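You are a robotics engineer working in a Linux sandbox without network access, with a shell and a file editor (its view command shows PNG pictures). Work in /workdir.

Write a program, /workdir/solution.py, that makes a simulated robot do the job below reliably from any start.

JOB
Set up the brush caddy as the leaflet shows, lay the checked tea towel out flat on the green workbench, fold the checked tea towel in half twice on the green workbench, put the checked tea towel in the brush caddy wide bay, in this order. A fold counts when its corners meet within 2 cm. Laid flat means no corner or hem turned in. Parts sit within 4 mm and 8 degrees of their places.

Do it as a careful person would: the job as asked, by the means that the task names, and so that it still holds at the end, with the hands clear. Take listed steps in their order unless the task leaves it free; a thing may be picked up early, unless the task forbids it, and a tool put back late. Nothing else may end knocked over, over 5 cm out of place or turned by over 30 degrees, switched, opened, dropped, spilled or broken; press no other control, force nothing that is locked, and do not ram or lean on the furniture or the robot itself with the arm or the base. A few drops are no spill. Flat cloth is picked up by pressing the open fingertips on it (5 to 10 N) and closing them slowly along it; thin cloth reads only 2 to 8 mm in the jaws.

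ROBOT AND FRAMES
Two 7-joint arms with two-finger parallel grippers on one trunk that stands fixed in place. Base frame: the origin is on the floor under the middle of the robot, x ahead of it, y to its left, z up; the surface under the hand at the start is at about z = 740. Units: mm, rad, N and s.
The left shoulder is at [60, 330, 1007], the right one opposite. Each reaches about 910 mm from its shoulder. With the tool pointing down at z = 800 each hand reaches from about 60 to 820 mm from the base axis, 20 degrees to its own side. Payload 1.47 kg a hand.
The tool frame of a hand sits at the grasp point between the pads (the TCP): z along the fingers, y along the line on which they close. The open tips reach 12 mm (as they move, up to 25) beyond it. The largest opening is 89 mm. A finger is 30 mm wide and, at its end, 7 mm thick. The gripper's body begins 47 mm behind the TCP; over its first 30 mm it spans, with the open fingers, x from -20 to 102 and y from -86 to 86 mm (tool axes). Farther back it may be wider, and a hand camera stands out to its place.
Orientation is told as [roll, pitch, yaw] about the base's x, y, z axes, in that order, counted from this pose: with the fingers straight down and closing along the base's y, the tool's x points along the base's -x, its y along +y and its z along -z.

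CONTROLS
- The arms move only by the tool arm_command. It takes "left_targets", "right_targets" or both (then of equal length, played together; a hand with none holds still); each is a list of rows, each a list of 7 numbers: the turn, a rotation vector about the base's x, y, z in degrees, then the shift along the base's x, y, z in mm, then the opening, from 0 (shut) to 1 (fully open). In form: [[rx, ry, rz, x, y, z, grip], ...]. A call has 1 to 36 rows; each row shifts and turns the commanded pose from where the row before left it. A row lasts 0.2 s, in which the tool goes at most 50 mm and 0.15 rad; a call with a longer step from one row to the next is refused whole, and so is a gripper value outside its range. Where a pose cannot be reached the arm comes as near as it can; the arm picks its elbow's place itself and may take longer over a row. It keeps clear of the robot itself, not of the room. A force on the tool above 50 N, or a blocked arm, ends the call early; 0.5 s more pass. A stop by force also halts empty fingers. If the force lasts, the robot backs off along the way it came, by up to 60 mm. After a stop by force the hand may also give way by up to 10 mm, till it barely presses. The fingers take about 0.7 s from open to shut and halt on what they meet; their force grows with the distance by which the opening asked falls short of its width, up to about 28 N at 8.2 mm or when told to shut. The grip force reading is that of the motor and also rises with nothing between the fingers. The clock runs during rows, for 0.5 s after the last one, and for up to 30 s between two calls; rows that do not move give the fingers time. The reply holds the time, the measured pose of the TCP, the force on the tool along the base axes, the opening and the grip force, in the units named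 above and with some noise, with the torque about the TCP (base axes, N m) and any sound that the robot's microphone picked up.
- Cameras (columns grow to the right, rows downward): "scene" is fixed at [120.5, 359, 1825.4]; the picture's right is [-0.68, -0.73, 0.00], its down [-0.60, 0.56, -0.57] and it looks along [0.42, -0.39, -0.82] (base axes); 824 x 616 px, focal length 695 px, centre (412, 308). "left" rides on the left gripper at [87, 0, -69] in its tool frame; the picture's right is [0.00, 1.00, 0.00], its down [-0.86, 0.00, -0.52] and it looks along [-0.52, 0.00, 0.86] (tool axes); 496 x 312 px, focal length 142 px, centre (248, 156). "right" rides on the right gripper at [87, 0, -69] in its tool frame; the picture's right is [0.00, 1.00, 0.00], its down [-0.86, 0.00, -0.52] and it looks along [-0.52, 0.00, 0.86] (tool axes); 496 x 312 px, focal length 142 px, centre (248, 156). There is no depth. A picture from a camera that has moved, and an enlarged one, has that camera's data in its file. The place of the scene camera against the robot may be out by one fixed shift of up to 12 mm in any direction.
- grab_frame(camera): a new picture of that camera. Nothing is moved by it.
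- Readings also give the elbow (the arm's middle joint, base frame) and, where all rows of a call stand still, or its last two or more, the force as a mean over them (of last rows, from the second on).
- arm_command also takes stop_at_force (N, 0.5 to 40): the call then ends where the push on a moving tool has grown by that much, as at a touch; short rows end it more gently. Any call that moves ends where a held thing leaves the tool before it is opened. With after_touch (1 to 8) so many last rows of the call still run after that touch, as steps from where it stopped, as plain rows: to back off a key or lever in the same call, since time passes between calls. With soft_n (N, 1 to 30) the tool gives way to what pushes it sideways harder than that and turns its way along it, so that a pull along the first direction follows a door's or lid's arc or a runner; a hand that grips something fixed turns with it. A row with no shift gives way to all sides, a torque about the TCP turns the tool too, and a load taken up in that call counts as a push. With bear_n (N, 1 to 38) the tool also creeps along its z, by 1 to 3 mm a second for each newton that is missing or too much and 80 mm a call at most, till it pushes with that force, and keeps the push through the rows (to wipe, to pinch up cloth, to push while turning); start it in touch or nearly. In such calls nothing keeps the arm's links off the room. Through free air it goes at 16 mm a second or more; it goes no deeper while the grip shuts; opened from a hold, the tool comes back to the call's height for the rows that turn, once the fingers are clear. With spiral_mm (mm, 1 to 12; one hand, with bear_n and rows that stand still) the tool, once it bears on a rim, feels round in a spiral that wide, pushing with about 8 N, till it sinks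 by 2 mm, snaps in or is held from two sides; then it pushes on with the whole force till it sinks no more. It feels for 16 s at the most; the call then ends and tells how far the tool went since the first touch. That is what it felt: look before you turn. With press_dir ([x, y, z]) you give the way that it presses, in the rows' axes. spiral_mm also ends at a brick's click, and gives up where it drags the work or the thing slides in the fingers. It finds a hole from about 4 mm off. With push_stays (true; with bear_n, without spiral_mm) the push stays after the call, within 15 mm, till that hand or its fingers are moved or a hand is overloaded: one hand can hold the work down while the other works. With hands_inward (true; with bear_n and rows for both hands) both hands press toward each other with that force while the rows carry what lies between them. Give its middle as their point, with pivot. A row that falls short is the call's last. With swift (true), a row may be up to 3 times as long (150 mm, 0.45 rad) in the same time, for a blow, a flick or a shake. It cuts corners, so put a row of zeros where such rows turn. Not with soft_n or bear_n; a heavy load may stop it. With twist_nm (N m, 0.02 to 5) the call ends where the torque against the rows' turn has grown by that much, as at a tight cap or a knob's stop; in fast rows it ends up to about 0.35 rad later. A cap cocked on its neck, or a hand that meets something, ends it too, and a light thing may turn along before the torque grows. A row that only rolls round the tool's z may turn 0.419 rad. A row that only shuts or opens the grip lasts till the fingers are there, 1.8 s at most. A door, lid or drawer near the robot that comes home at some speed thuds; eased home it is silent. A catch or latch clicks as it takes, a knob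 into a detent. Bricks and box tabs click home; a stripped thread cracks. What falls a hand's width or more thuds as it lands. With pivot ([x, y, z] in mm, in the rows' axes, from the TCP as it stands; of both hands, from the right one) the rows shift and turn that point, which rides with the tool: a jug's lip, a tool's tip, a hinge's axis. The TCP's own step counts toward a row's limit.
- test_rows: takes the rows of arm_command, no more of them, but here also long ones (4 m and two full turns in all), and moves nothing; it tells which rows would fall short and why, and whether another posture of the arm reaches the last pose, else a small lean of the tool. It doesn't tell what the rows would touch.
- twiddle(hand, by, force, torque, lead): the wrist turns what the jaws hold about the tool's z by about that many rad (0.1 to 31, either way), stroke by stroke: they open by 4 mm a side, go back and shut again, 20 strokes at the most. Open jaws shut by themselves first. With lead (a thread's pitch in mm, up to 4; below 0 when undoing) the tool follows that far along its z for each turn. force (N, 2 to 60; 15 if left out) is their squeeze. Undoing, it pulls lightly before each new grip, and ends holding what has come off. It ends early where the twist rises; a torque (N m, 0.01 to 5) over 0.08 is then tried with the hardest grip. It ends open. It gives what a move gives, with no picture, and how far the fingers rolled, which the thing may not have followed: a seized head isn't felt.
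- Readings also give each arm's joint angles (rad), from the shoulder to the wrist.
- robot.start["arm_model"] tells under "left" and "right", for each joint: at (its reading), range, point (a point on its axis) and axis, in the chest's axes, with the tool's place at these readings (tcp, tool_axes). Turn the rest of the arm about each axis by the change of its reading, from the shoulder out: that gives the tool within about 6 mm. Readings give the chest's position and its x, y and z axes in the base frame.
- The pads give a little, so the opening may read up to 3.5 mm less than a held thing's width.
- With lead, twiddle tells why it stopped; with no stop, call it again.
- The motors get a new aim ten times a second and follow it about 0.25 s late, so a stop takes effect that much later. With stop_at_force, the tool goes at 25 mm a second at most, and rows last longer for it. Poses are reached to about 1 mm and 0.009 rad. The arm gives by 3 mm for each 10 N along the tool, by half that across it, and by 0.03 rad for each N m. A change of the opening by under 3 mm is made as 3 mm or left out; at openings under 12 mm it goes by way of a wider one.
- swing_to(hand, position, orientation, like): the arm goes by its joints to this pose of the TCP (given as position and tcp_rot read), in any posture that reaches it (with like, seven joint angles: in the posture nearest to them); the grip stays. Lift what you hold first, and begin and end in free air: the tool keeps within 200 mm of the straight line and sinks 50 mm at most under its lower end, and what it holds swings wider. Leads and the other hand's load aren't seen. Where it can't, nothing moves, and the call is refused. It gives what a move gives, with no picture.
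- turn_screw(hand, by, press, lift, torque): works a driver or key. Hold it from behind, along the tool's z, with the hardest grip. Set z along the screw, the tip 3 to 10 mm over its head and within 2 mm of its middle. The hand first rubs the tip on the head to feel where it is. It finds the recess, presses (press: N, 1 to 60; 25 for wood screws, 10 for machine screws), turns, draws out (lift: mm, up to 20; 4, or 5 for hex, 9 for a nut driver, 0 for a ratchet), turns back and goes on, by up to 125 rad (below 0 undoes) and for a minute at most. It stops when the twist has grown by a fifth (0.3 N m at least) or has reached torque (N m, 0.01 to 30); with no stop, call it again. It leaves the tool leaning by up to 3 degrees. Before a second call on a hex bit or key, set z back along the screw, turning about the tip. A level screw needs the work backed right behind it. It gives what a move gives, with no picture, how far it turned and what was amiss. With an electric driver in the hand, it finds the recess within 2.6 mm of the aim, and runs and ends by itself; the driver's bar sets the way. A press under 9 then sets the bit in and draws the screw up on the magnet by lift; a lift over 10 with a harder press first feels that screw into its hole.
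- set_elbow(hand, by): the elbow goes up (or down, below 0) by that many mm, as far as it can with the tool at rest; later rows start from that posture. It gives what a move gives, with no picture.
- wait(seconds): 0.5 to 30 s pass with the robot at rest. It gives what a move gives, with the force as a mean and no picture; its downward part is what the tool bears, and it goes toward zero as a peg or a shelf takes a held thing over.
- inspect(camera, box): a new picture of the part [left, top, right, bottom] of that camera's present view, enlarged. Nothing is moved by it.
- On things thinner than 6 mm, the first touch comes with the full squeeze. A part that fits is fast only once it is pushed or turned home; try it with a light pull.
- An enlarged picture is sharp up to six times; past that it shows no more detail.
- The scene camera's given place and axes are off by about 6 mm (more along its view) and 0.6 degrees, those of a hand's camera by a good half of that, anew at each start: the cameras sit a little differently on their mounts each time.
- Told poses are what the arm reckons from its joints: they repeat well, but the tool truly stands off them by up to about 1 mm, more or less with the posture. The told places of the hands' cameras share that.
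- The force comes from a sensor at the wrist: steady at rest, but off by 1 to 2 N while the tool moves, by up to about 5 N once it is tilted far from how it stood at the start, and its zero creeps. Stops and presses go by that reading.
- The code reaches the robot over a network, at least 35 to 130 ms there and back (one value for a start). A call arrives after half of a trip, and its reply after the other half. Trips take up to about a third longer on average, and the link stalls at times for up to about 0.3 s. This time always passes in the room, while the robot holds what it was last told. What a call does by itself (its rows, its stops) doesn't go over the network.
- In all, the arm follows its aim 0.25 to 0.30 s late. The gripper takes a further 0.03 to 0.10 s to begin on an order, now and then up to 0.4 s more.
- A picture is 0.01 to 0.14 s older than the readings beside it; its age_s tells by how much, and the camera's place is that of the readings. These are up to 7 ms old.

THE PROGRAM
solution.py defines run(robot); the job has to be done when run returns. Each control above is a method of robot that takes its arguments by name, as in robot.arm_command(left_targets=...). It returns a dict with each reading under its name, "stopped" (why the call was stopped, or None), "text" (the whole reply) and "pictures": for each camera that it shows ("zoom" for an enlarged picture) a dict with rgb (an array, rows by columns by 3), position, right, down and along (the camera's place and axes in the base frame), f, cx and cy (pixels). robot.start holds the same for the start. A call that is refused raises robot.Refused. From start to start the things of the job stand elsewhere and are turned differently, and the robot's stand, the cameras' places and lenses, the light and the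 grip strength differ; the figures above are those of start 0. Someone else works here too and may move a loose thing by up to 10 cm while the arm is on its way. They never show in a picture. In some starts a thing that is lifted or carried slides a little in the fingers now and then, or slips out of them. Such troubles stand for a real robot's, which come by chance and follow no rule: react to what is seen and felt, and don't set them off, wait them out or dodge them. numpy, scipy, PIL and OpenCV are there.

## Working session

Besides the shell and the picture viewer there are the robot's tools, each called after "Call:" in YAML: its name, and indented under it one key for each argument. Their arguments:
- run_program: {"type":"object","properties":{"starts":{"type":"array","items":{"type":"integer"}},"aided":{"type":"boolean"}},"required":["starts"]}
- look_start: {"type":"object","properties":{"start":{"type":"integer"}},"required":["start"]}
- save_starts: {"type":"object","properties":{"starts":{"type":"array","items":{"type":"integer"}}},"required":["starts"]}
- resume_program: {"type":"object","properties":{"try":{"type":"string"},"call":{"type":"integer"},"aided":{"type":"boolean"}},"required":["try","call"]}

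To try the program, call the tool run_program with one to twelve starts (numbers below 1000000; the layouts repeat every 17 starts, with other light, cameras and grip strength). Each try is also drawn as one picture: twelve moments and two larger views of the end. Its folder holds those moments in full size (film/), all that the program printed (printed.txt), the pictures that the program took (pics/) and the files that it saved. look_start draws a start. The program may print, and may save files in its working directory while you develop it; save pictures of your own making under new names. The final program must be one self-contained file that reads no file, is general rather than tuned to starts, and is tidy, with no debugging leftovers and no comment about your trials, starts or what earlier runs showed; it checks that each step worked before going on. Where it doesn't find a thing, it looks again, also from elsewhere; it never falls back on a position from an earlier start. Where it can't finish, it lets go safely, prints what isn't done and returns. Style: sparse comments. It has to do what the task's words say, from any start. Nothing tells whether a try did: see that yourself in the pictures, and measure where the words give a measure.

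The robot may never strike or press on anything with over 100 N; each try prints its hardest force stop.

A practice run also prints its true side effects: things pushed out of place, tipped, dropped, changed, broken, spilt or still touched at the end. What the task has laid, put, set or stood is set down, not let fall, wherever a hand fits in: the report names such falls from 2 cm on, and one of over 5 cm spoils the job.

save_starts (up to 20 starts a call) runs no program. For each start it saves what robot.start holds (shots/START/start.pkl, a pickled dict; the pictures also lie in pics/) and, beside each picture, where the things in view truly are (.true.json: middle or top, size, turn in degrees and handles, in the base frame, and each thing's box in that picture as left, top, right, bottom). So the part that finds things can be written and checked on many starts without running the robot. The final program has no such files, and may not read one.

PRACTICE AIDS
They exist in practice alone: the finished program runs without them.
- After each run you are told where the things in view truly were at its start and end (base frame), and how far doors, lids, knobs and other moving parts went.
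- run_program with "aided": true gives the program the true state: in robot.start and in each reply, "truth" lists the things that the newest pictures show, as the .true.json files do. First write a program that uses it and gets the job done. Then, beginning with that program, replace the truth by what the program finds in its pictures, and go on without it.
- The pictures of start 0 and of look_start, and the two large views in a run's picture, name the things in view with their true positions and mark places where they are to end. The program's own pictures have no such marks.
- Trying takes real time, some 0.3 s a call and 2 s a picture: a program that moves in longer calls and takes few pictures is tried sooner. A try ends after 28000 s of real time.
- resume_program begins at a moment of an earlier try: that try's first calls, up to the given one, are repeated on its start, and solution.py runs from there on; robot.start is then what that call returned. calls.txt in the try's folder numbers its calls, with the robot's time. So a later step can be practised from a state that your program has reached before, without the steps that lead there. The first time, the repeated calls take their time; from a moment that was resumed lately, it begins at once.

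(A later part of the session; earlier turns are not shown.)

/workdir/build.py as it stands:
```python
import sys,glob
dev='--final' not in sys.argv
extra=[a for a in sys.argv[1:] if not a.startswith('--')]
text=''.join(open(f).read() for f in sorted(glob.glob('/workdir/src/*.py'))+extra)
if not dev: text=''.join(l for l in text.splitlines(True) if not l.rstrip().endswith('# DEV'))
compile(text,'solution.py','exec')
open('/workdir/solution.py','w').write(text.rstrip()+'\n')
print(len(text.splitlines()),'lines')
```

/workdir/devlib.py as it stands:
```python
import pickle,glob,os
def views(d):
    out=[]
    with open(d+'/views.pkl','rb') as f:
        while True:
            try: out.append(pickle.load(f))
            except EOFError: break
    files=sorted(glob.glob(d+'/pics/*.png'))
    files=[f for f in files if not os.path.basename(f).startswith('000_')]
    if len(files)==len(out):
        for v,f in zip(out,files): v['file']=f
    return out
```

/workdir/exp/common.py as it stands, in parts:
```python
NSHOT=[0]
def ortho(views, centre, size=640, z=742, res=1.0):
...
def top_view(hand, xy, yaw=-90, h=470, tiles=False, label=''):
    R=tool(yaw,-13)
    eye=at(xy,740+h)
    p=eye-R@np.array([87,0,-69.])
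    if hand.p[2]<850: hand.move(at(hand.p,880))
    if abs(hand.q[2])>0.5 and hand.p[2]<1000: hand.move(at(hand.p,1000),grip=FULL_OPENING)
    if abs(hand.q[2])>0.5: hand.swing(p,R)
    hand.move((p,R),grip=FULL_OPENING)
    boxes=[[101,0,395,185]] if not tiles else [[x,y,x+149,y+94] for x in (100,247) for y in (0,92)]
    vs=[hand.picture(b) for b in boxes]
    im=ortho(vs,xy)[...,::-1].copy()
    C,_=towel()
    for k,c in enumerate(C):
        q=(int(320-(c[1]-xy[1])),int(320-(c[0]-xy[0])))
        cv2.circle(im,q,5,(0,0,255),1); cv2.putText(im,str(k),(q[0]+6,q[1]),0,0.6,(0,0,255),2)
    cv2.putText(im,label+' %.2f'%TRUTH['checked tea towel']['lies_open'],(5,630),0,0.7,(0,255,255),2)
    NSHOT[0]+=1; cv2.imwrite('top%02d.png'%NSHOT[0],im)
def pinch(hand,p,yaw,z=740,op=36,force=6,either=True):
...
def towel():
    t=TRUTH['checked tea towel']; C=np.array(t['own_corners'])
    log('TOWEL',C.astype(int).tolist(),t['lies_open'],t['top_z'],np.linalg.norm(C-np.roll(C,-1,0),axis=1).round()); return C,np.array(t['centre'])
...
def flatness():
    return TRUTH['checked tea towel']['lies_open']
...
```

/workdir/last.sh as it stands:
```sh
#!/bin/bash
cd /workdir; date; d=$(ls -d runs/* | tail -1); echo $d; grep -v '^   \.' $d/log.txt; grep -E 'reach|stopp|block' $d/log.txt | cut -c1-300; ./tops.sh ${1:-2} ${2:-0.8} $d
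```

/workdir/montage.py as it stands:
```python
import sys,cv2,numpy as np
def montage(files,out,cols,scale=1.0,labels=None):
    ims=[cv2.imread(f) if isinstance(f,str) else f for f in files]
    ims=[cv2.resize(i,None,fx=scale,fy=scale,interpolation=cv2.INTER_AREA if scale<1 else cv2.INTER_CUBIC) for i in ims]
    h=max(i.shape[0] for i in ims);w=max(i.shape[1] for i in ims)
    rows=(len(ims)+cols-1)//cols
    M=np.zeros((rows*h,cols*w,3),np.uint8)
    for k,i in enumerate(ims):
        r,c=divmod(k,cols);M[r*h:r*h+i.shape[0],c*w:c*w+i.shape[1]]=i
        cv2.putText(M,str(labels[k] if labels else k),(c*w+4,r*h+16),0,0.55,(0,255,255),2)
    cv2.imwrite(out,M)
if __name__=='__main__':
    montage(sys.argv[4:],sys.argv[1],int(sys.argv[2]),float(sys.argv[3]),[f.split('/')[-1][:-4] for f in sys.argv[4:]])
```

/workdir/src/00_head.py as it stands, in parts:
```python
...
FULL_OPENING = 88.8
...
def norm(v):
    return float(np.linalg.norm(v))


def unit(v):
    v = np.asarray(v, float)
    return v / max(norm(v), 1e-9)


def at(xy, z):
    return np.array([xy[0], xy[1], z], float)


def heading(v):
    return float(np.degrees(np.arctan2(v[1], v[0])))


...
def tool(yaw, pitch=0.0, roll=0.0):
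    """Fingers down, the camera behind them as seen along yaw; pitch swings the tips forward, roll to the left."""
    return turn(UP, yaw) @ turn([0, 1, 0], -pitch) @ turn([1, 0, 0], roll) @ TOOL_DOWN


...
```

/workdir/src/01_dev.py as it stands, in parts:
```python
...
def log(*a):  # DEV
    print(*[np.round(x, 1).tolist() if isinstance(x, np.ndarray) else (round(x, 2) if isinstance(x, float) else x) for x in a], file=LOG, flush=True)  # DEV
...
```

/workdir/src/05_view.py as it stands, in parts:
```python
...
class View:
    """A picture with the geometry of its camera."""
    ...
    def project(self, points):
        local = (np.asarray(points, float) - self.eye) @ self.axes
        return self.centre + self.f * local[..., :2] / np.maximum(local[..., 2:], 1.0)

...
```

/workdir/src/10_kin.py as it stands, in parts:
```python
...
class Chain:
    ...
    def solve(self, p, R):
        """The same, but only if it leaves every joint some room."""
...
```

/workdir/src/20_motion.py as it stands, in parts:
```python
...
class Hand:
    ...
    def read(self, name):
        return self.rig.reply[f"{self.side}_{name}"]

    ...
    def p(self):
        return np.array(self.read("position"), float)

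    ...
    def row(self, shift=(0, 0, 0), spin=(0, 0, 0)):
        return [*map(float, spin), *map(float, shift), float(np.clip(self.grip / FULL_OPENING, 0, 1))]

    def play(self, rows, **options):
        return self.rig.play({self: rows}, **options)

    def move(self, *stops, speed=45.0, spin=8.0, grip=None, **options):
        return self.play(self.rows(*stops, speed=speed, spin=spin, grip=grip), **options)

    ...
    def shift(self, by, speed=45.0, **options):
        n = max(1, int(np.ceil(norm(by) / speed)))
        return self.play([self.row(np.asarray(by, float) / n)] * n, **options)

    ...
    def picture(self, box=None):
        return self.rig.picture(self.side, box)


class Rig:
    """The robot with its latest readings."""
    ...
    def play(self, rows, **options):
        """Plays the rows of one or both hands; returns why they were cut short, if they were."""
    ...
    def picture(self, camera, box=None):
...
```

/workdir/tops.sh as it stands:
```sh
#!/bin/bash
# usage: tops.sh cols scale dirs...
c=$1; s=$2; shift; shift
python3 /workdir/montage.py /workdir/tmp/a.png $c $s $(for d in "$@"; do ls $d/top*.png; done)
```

View /workdir/tmp/a.png

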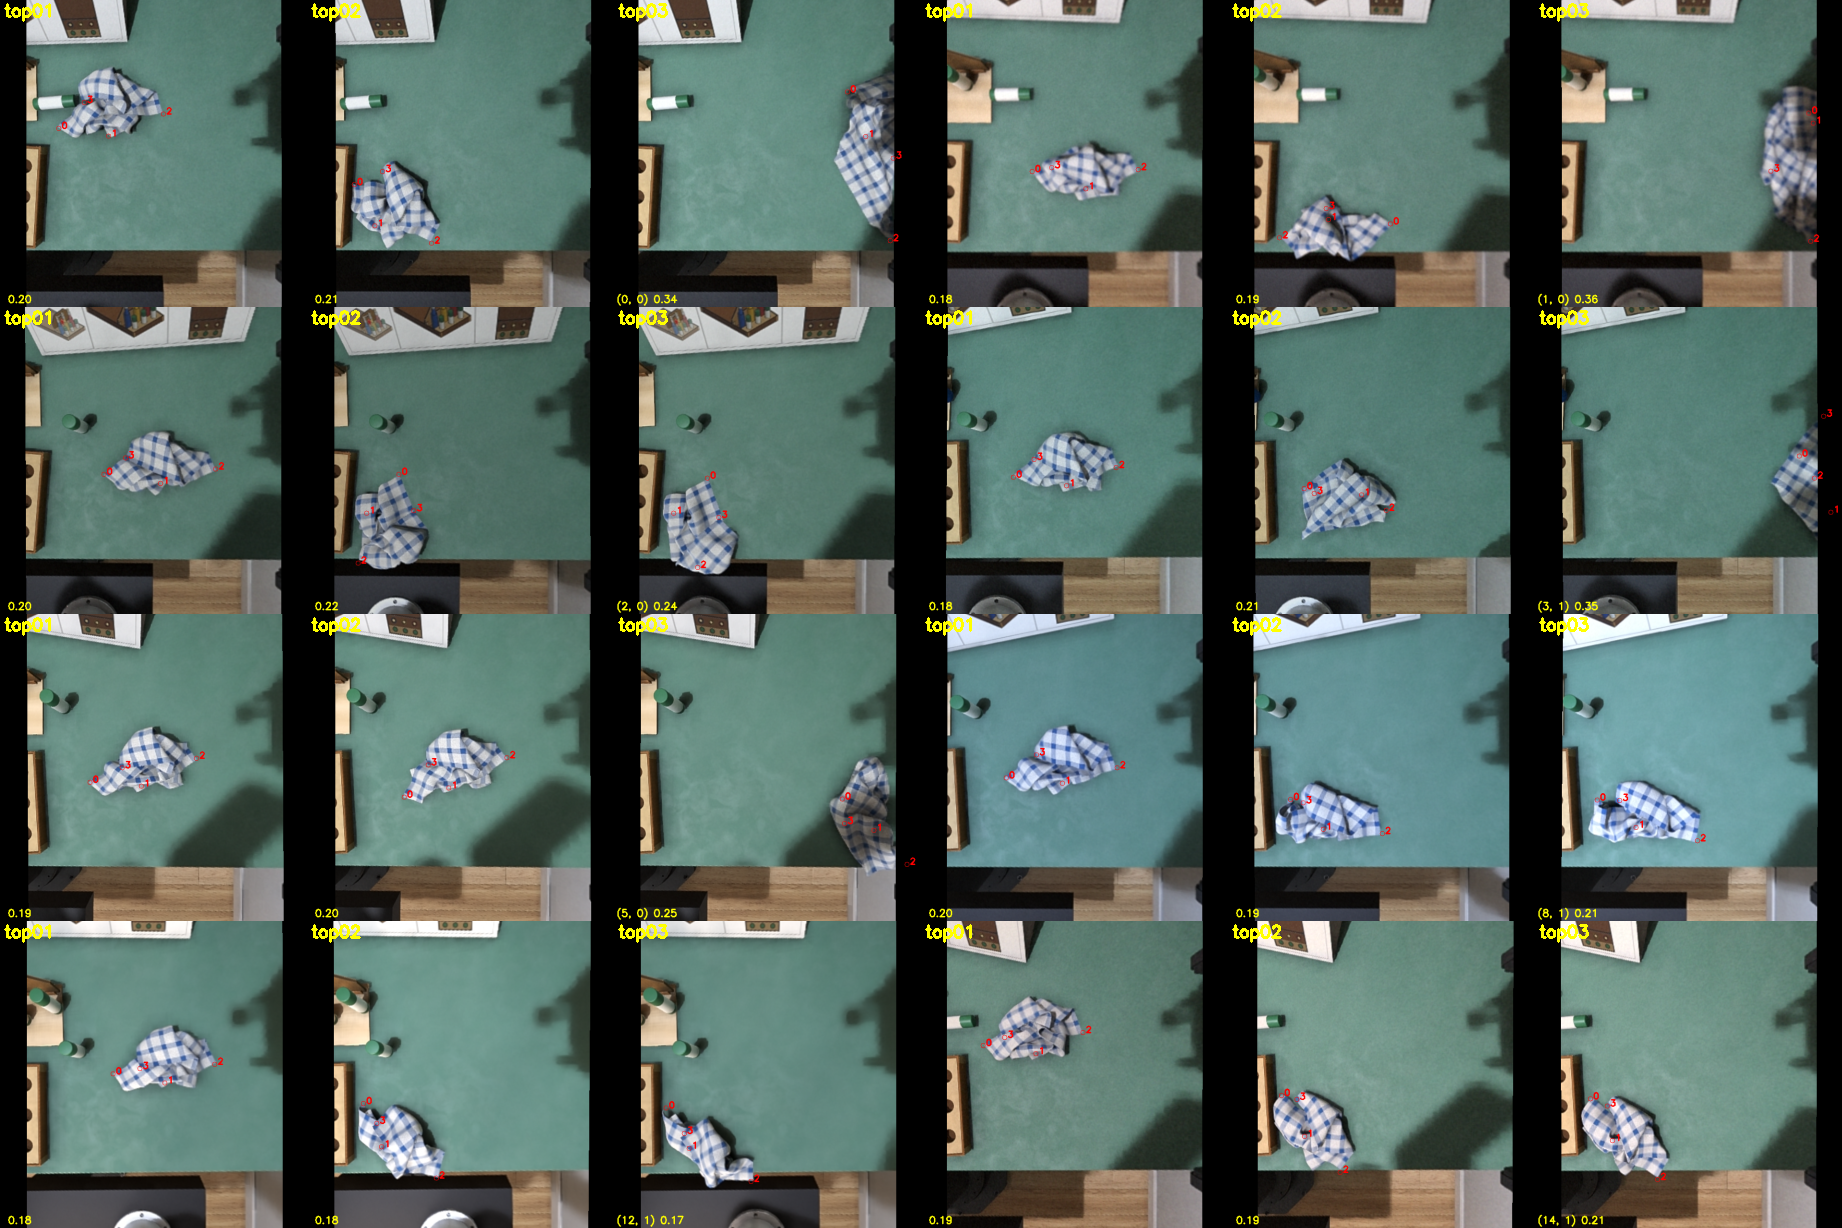

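```bash
cd /workdir; python3 - <<'E'
import devlib,numpy as np
for d in ('runs/013_start14','runs/013_start5'):
    for v in devlib.views(d):
        s=v['state']; print(d[-7:],v['clock'],s['left_position'],s['left_joint angles'],s['right_position'],s['right_joint angles'],s['right_elbow'])
E
ls runs/013_start14/film; python3 montage.py tmp/a.png 3 0.6 $(ls runs/013_start14/film/* | sed -n '9,11p') $(ls runs/013_start5/film/* | sed -n '9,11p')
```

```text
start14 4.1 [330.5, 99.9, 1079.5] [0.264, -0.681, 0.229, 2.381, 0.41, 1.196, -0.864] [407.5, -218.6, 1060.0] [1.365, -0.614, -0.789, 2.133, -0.422, 1.48, -2.423] [67.9, -473.1, 1267.8]
start14 8.2 [330.5, 99.8, 1080.0] [0.265, -0.681, 0.229, 2.379, 0.41, 1.197, -0.866] [503.6, -654.6, 1123.4] [-0.709, 0.49, -0.016, 0.913, 0.188, 1.885, -2.246] [200.0, -451.0, 1240.9]
start14 27.2 [330.3, 99.9, 1079.9] [0.265, -0.681, 0.227, 2.381, 0.41, 1.196, -0.866] [503.7, -655.8, 1124.7] [-0.428, 0.522, -0.513, 0.909, 0.408, 1.915, -2.363] [217.9, -429.8, 1237.9]
start14 64.6 [432.8, -426.3, 1099.3] [0.789, 0.944, 0.579, 0.805, 0.113, 0.602, -0.703] [432.3, -822.8, 1100.1] [-0.815, 0.665, -0.246, 0.724, 0.152, 1.766, 0.583] [202.0, -499.7, 1206.0]
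start14 66.0 [431.8, -425.4, 1144.3] [0.899, 1.054, 0.539, 0.433, 0.054, 0.833, -0.63] [431.2, -822.7, 1117.8] [-0.876, 0.815, -0.206, 0.394, 0.157, 1.939, 0.611] [211.0, -527.9, 1169.9]
start14 82.8 [330.0, 99.8, 1080.3] [-1.189, 1.197, 2.382, 2.334, -0.789, 1.47, 0.188] [503.5, -654.0, 1123.1] [-0.925, 0.499, 0.363, 0.93, 0.017, 1.866, -2.161] [184.9, -464.9, 1240.9]
_start5 4.0 [330.0, 100.2, 1079.8] [0.347, -0.675, 0.168, 2.388, 0.368, 1.176, -0.826] [508.4, -307.5, 1004.0] [-1.484, -0.529, 1.293, 2.005, 0.524, 1.332, 2.773] [99.0, -191.0, 1267.1]
_start5 11.3 [330.1, 99.9, 1079.9] [0.347, -0.674, 0.168, 2.386, 0.368, 1.176, -0.827] [453.0, -670.0, 1123.3] [-0.787, 0.342, -0.009, 1.131, 0.164, 1.824, -2.34] [163.9, -435.1, 1265.0]
_start5 32.2 [330.0, 100.0, 1079.9] [0.347, -0.674, 0.168, 2.388, 0.368, 1.176, -0.827] [451.7, -671.0, 1122.4] [-0.672, 0.349, -0.173, 1.127, 0.211, 1.833, -2.375] [170.9, -429.9, 1265.1]
_start5 68.2 [382.4, -441.5, 1100.1] [0.726, 1.012, 0.993, 0.838, -0.789, 0.688, -0.002] [383.1, -849.7, 1100.2] [-0.709, 0.658, -0.642, 0.819, 0.38, 1.752, 0.578] [201.2, -491.9, 1212.8]
_start5 70.2 [381.5, -440.9, 1155.9] [0.977, 1.094, 0.948, 0.346, -0.712, 0.944, -0.161] [382.6, -849.3, 1127.7] [-0.894, 0.829, -0.571, 0.374, 0.447, 1.981, 0.637] [192.1, -539.0, 1172.1]
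_start5 88.9 [329.2, 99.6, 1080.4] [0.133, -0.703, 0.318, 2.37, 0.485, 1.237, -0.93] [452.5, -670.5, 1123.3] [-0.796, 0.349, 0.0, 1.124, 0.162, 1.831, -2.335] [165.0, -436.9, 1264.1]
00_0s.png
01_4s.png
02_20s.png
03_27s.png
04_33s.png
05_49s.png
06_55s.png
07_65s.png
08_66s.png
09_72s.png
10_83s.png
11_83s.png
```

View /workdir/tmp/a.png

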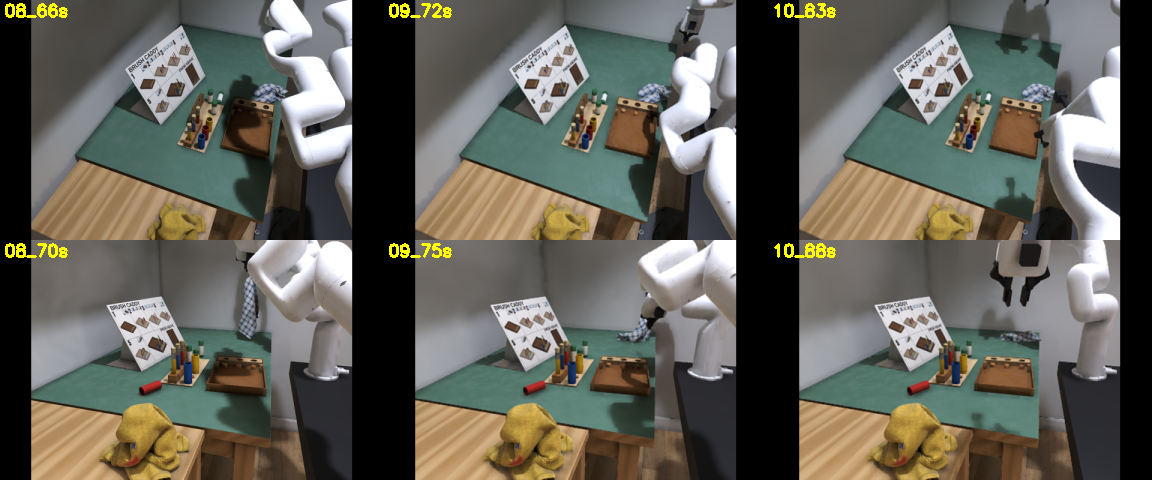

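```bash
cd /workdir; cat >> exp/common.py <<'E'
def close_view(hand,xy,label='',h=230,yaw=-90):
    R=tool(yaw,-13); p=at(xy,740+h)-R@np.array([87,0,-69.])
    hand.move(at(hand.p,max(hand.p[2],830)),(p,R),grip=FULL_OPENING)
    v=hand.picture([150,30,346,153])
    im=ortho([v],xy,size=200,res=200/640)[...,::-1].copy()
    C,_=towel()
    for k,c in enumerate(C):
        q=(int(320-(c[1]-xy[1])*3.2),int(320-(c[0]-xy[0])*3.2))
        cv2.circle(im,q,7,(0,0,255),2); cv2.putText(im,str(k),(q[0]+6,q[1]),0,0.6,(0,0,255),2)
    cv2.putText(im,label+' %.2f'%flatness(),(5,630),0,0.7,(0,255,255),2)
    NSHOT[0]+=1; cv2.imwrite('top%02d.png'%NSHOT[0],im)
def rub(hand,p,v,yaw,force,op=0,z=740):
    hand.move((at(p,830),tool(yaw)),at(p,z+38),grip=op)
    hand.shift([0,0,-20],stop_at_force=1.5)
    n=int(norm(v)/6)+1
    hand.play([hand.row()]*2+[hand.row(at(np.array(v)/n,0))]*n,bear_n=force)
    log('RUB',hand.p,hand.force)
    hand.shift([0,0,60])
E
cat > exp/t9.py <<'E'
def run(robot):
    rig=Rig(robot); R,L=rig.right,rig.left
    rig.picture('scene')
    C,ctr=towel()
    d=unit(C[1,:2]-C[3,:2]); c=C[1,:2]
    close_view(R,c)
    rub(R,c+d*8,-d*35,heading(d),2)
    close_view(R,c,'2N')
    C,ctr=towel(); c=C[1,:2]
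    rub(R,c+d*8,-d*35,heading(d),6)
    close_view(R,c,'6N')
    top_view(R,np.array([470,-500.]))
E
python3 build.py exp/common.py exp/t9.py
```

```text
469 lines
```

Call:
resume_program:
  try: "008_start8"
  call: 44
  aided: true

```text
start 8: the program ran to its end; ended at 137 s after 17 calls; force stops 0; side effects: none; picture: runs/014_start8/film.png
truly, at the start (base frame, mm): brush caddy middle [382.0, -82.0, 760.0], turned -86.0 degrees; caddy handle middle [631.0, -110.0, 791.0], turned -90.0 degrees; red tube middle [543.0, 17.0, 783.0], turned -90.0 degrees; red stencil brush middle [597.0, -33.0, 811.0], turned -90.0 degrees; paste stick middle [589.0, -85.0, 787.0], turned 156.0 degrees; yellow tube middle [543.0, -33.0, 783.0], turned -90.0 degrees; yellow stencil brush middle [597.0, 67.0, 811.0], turned -90.0 degrees; paste stick middle [553.0, -138.0, 787.0], turned -90.0 degrees; blue tube middle [703.0, 74.0, 754.0], turned -96.0 degrees; blue stencil brush middle [597.0, 17.0, 811.0], turned -90.0 degrees; paste stick middle [567.0, -261.0, 781.0], turned 5.0 degrees; checked tea towel middle [468.0, -439.0, 761.0], its own corners [[432.0, -319.0, 741.0], [421.0, -436.0, 741.0], [453.0, -550.0, 741.0], [480.0, -382.0, 742.0]], 20% lying open; green workbench top [648.0, -298.0, 740.0], turned -90.0 degrees; brush caddy wide bay top [379.0, -27.0, 748.0], turned -86.0 degrees; small yellow t-shirt middle [519.0, 437.0, 772.0], its own corners (two of the hem, then the upper outer ends) [[428.0, 407.0, 746.0], [515.0, 399.0, 742.0], [593.0, 366.0, 743.0], [487.0, 532.0, 741.0]], the middle of its top edge [608.0, 483.0, 747.0], 23% lying open; brush board middle [583.0, -58.0, 758.0], turned -90.0 degrees
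truly, at the end (base frame, mm): brush caddy middle [382.0, -82.0, 760.0], turned -86.0 degrees; caddy handle middle [631.0, -110.0, 791.0], turned -90.0 degrees; red tube middle [543.0, 17.0, 783.0], turned -90.0 degrees; red stencil brush middle [597.0, -33.0, 811.0], turned -90.0 degrees; paste stick middle [589.0, -85.0, 787.0], turned 156.0 degrees; yellow tube middle [543.0, -33.0, 783.0], turned -90.0 degrees; yellow stencil brush middle [597.0, 67.0, 811.0], turned -90.0 degrees; paste stick middle [553.0, -138.0, 787.0], turned -90.0 degrees; blue tube middle [703.0, 74.0, 754.0], turned -96.0 degrees; blue stencil brush middle [597.0, 17.0, 811.0], turned -90.0 degrees; paste stick middle [567.0, -261.0, 781.0], turned 5.0 degrees; checked tea towel middle [478.0, -475.0, 742.0], its own corners [[267.0, -503.0, 741.0], [492.0, -621.0, 741.0], [682.0, -442.0, 741.0], [460.0, -268.0, 749.0]], 92% lying open; green workbench top [648.0, -298.0, 740.0], turned -90.0 degrees; brush caddy wide bay top [379.0, -27.0, 748.0], turned -86.0 degrees; small yellow t-shirt middle [519.0, 437.0, 772.0], its own corners (two of the hem, then the upper outer ends) [[428.0, 407.0, 746.0], [515.0, 399.0, 742.0], [593.0, 366.0, 743.0], [487.0, 532.0, 741.0]], the middle of its top edge [608.0, 483.0, 747.0], 23% lying open
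```

```bash
cd /workdir; ./last.sh 4 0.6 | uniq
```

```text
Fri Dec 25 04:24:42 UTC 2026
runs/014_start8
TOWEL [[267, -503, 741], [491, -652, 741], [682, -442, 741], [460, -268, 749]] 0.95 752.0 [269.0, 284.0, 282.0, 304.0]
RUB [488.8, -625.0, 766.9] [0.5, -0.6, 2.6]
TOWEL [[267, -503, 741], [491, -630, 741], [682, -442, 741], [460, -268, 749]] 0.93 762.0 [257.0, 268.0, 282.0, 304.0]
RUB [488.4, -605.9, 766.9] [0.3, -2.1, 6.4]
TOWEL [[267, -503, 741], [492, -621, 741], [682, -442, 741], [460, -268, 749]] 0.92 757.0 [254.0, 261.0, 282.0, 304.0]
   . 120.8 rt10 r 1 [491.2, -659.9, 767.1] y-85 F [0.4, 0.1, 0.9] g 0.0 22.6 {'stop_at_force': 1.5} stopped in row 1 (right hand): the force on the tool changed by as much as was asked; the commanded pose now lies on the row's line, as far along as the tool got
   . 128.6 rt25 r 1 [491.3, -638.0, 766.9] y-86 F [0.4, -0.1, 1.2] g 0.0 22.7 {'stop_at_force': 1.5} stopped in row 1 (right hand): the force on the tool changed by as much as was asked; the commanded pose now lies on the row's line, as far along as the tool got
```

View /workdir/tmp/a.png

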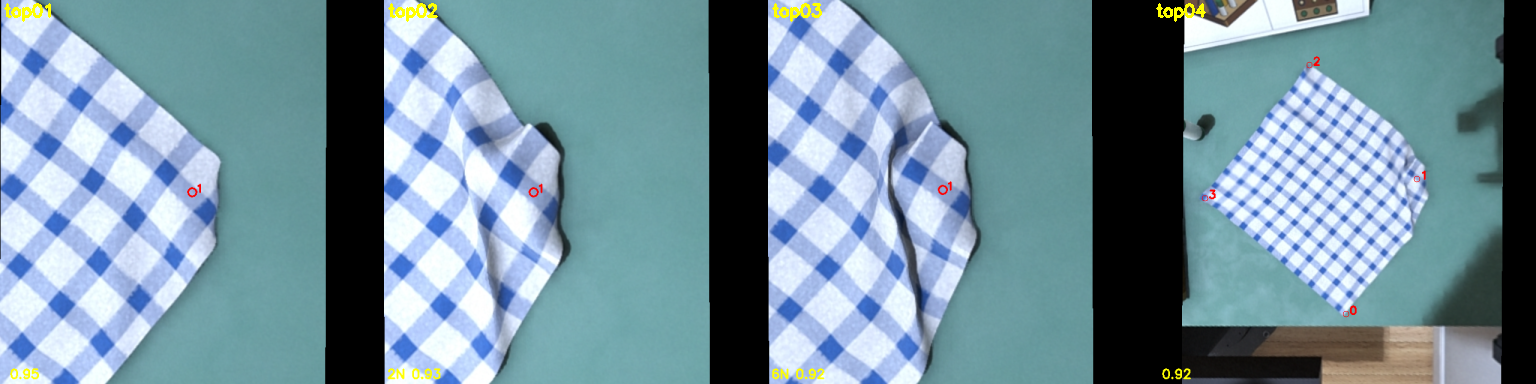

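```bash
cd /workdir; cat > tmp/pat.py <<'E'
import sys; sys.path.insert(0,'/workdir')
import devlib,numpy as np,cv2
exec(open('src/00_head.py').read()); exec(open('src/05_view.py').read())
def load(v):
    d=dict(v['data']); d['rgb']=cv2.imread(v['file'])[...,::-1]; return View(d)
V=devlib.views('runs/008_start8'); v=V[-1]; W=load(v)
t=[t for t in v['truth'] if 'towel' in t['name']][0]; C=np.array(t['own_corners'])
e1=unit(C[0,:2]-C[3,:2]); e2=unit(C[2,:2]-C[3,:2])
g=(np.arange(720)-60)/2
P=C[3,:2]+g[None,:,None]*e1+g[:,None,None]*e2
P=np.concatenate([P,np.full((720,720,1),742)],-1)
uv=W.project(P).astype(np.float32); im=cv2.remap(W.rgb,uv[...,0],uv[...,1],cv2.INTER_CUBIC)
cv2.imwrite('tmp/a.png',im[...,::-1])
E
python3 tmp/pat.py
```

```text
(no output)
```

View /workdir/tmp/a.png

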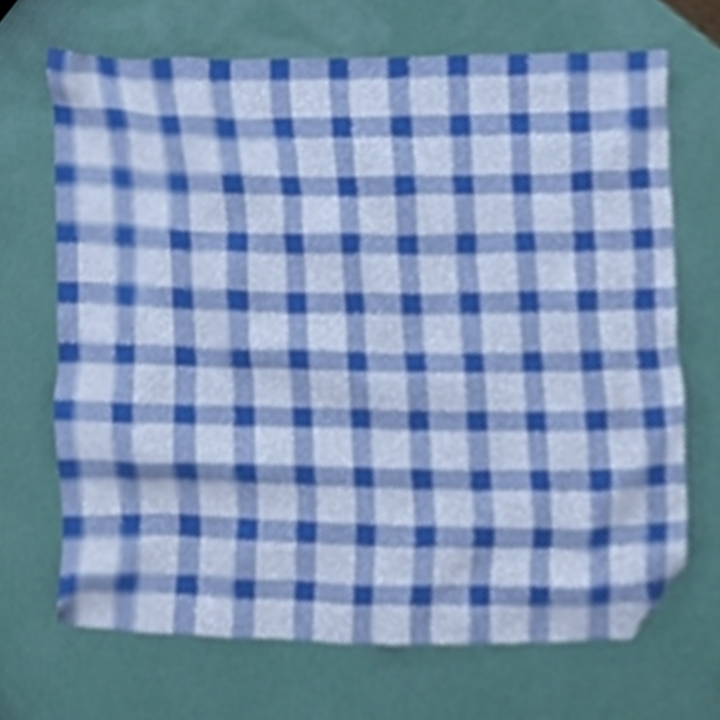

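```bash
cd /workdir; cat > src/60_towel_seen.py <<'E'
# ---------------------------------------------------------------- seeing the towel

class Plan:
    """Pictures laid out on a level plane at 1 mm a pixel; rows run along -x and columns along -y."""

    def __init__(self, views, low, high, z):
        self.origin = np.array(high, float)
        rows, cols = np.ceil(self.origin - low).astype(int)
        self.xy = self.origin - np.stack(np.mgrid[:rows, :cols], -1)
        points = np.concatenate([self.xy, np.full((rows, cols, 1), z)], -1)
        total, weight = np.zeros((rows, cols, 3), np.float32), np.zeros((rows, cols), np.float32)
        for view in views:
            uv = view.project(points).astype(np.float32)
            border = np.minimum(uv, np.float32([view.width - 1, view.height - 1]) - uv).min(-1)
            w = np.clip(border / 10, 0, 1)
            total += w[..., None] * cv2.remap(view.rgb, uv[..., 0], uv[..., 1], cv2.INTER_LINEAR)
            weight += w
        self.seen = weight > 0.05
        self.rgb = total / np.maximum(weight, 1e-3)[..., None]

    def sample(self, image, xy):
        index = self.origin - np.asarray(xy, float)
        return ndimage.map_coordinates(image, [index[..., 0], index[..., 1]], order=1, mode="nearest")


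def chroma(rgb, blur=0.8):
    """Greenness and blueness, which hardly change with the light."""
    r, g, b = np.moveaxis(np.log(cv2.GaussianBlur(np.float32(rgb), (0, 0), blur) + 6), -1, 0)
    return g - (r + b) / 2, b - r


def disc(radius):
    return cv2.getStructuringElement(cv2.MORPH_ELLIPSE, (2 * radius + 1,) * 2)


def fit_line(points):
    centre = points.mean(0)
    _, s, vt = np.linalg.svd(points - centre, full_matrices=False)
    along = vt[0] * np.sign(vt[0] @ (points[-1] - points[0]))
    return centre, along, s[1] / np.sqrt(len(points))


def crossing(p, u, q, v):
    return p + u * np.linalg.solve(np.array([u, -v]).T, q - p)[0]


class Corner:
    def __init__(self, tip, hems, score):
        self.tip, self.hems, self.score = tip, hems, score
        self.inward = unit(hems[0] + hems[1])


class Cloth:
    """The towel as seen from above: its outline and the corners that lie free."""

    def __init__(self, plan, allowed):
        self.plan = plan
        green, self.blue = chroma(plan.rgb)
        allowed = allowed & plan.seen
        bench = allowed & (green > 0.6 * np.percentile(green[allowed], 70))
        level, cast = np.median(green[bench]), np.median(self.blue[bench])
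        self.grey = np.log(cv2.GaussianBlur(plan.rgb[..., 0], (0, 0), 0.8) + 6)
        checks = self.blue - ndimage.median_filter(self.blue[::4, ::4], 9).repeat(4, 0).repeat(4, 1)[
            :green.shape[0], :green.shape[1]] > 0.22
        mask = allowed & (green < 0.42 * level) & (self.blue > cast - 0.75)
        mask = cv2.morphologyEx(np.uint8(mask), cv2.MORPH_OPEN, disc(2))
        labels, n = ndimage.label(cv2.morphologyEx(mask, cv2.MORPH_CLOSE, disc(2)))
        votes = np.bincount(labels[checks & (ndimage.binary_erosion(mask, iterations=3))], minlength=n + 1)
        votes[0] = 0
        self.found = votes.max() > 150
        if not self.found:
            return
        self.mask = ndimage.binary_fill_holes(labels == votes.argmax())
        self.area = float(self.mask.sum())
        self.centre = plan.xy[self.mask].mean(0)
        self.outline = self.trace()
        self.corners = self.find_corners()

    def trace(self):
        """The outline, anticlockwise, a point each millimetre."""
        contour = max(cv2.findContours(np.uint8(self.mask), cv2.RETR_EXTERNAL, cv2.CHAIN_APPROX_NONE)[0], key=len)
        points = ndimage.gaussian_filter1d(self.plan.origin - contour[:, 0, ::-1], 1.5, axis=0, mode="wrap")
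        if cv2.contourArea(np.float32(points), True) < 0:
            points = points[::-1]
        points = np.vstack([points, points[:1]])
        run = np.r_[0, np.cumsum(np.linalg.norm(np.diff(points, axis=0), axis=1))]
        steps = np.arange(0, run[-1], 1.0)
        return np.stack([np.interp(steps, run, points[:, 0]), np.interp(steps, run, points[:, 1])], 1)

    def weave(self, tip, hems, size=30):
        """How well the checks near a corner run along its two hems, from -1 to 1."""
        a, b = np.mgrid[3:size + 3, 3:size + 3]
        patch = self.plan.sample(self.grey, tip + a[..., None] * hems[0] + b[..., None] * hems[1])
        slope = np.gradient(patch, axis=0) + 1j * np.gradient(patch, axis=1)
        return float(np.real(slope ** 4 / (np.abs(slope) ** 2 + 1e-9)).sum() / (np.abs(slope) ** 2).sum())

    def find_corners(self):
        line, n = self.outline, len(self.outline)
        before, after = line - np.roll(line, 12, 0), np.roll(line, -12, 0) - line
        bend = np.degrees(np.arctan2(before[:, 0] * after[:, 1] - before[:, 1] * after[:, 0], (before * after).sum(1)))
        corners = []
        for i in np.flatnonzero((bend > 50) & (bend == ndimage.maximum_filter1d(bend, 25, mode="wrap"))):
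            (p, u, e0), (q, v, e1) = (fit_line(line[(i + s * np.arange(4, 30)) % n]) for s in (1, -1))
            angle = np.degrees(np.arccos(u @ v))
            if not 45 < angle < 130:
                continue
            tip = crossing(p, u, q, v)
            score = self.weave(tip, (u, v)) - abs(angle - 90) / 70 - 0.2 * (e0 + e1) - max(0, norm(tip - line[i]) - 3) / 12
            corners.append(Corner(tip if norm(tip - line[i]) < 6 else line[i], (u, v), score))
        return sorted(corners, key=lambda c: -c.score)

    def corner_near(self, xy, within):
        near = [c for c in self.corners if norm(c.tip - xy) < within]
        return max(near, key=lambda c: c.score - norm(c.tip - xy) / (2 * within)) if near else None

    def farthest_from(self, xy):
        return self.outline[np.argmax(np.linalg.norm(self.outline - xy, axis=1))]


E
cat >> devlib.py <<'E'
import numpy as np,cv2
def source(*names):
    g={}
    for f in sorted(glob.glob('/workdir/src/*.py')):
        if '01_dev' in f: continue
        exec(compile(open(f).read(),f,'exec'),g)
    g['log']=lambda *a:None
    return g
def load(g,v,mount=None):
    d=dict(v['data']); d['rgb']=cv2.imread(v['file'])[...,::-1]
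    if mount is None and v.get('mount') is not None:
        mount=g['Mount'](); mount.error=v['mount'].copy()
    return g['View'](d,mount)
def things(n):
    import json
    T={}
    for f in glob.glob(f'/workdir/shots/{n%17}/pics/*.true.json'):
        for t in json.load(open(f))['things']: T[t['name']]=t
    return T
E
cat >> exp/common.py <<'E'
def draw_cloth(cl,C=None,label='',marks=()):
    im=np.uint8(cl.plan.rgb[...,::-1]).copy(); px=lambda xy:tuple(int(round(a)) for a in (cl.plan.origin-xy[:2])[::-1])
    if cl.found:
        for p in cl.outline[::4]: cv2.circle(im,px(p),0,(0,0,0),1)
        for c in cl.corners:
            for h in c.hems: cv2.line(im,px(c.tip),px(c.tip+h*28),(0,255,0) if c.score>0.2 else (0,128,255),2)
            cv2.putText(im,'%.1f'%c.score,px(c.tip-c.inward*22+[-5,15]),0,0.6,(0,255,255),2)
    if C is not None:
        for k,c in enumerate(C): cv2.circle(im,px(c),4,(0,0,255),1); cv2.putText(im,str(k),px(c+[0,-5,0]),0,0.6,(0,0,255),2)
    for m in marks: cv2.drawMarker(im,px(m),(255,0,255),0,14,2)
    cv2.putText(im,label,(5,im.shape[0]-8),0,0.7,(0,255,255),2)
    return im
E
cat > tmp/tc.py <<'E'
import sys; sys.path.insert(0,'/workdir')
import devlib,numpy as np,cv2,glob,montage,time
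g=devlib.source(); exec(open('exp/common.py').read(),g)
ims=[]
for d in sys.argv[1:]:
    T=devlib.things(int(d.split('start')[1])); b=T['green workbench']['top']; x0,y0=b[0]-395,b[1]-595; yc=T['brush caddy']['centre'][1]-160
    for v in devlib.views(d):
        if v['camera']!='right' or v['data']['f']<150 or 'file' not in v: continue
        t=[t for t in v['truth'] if 'towel' in t['name']]
        W=devlib.load(g,v); t0=time.time()
        plan=g['Plan']([W],(x0-10,y0+20),(x0+440,yc+10),742)
        cl=g['Cloth'](plan,(plan.xy[...,0]>x0+3)&(plan.xy[...,1]<yc-3))
        ims.append(g['draw_cloth'](cl,np.array(t[0]['own_corners']) if t else None,'%.2f'%(time.time()-t0)))
montage.montage(ims,'tmp/a.png',5,0.6)
E
python3 tmp/tc.py runs/005_start2 runs/005_start3 runs/005_start8 runs/005_start9
```

```text
(no output)
```

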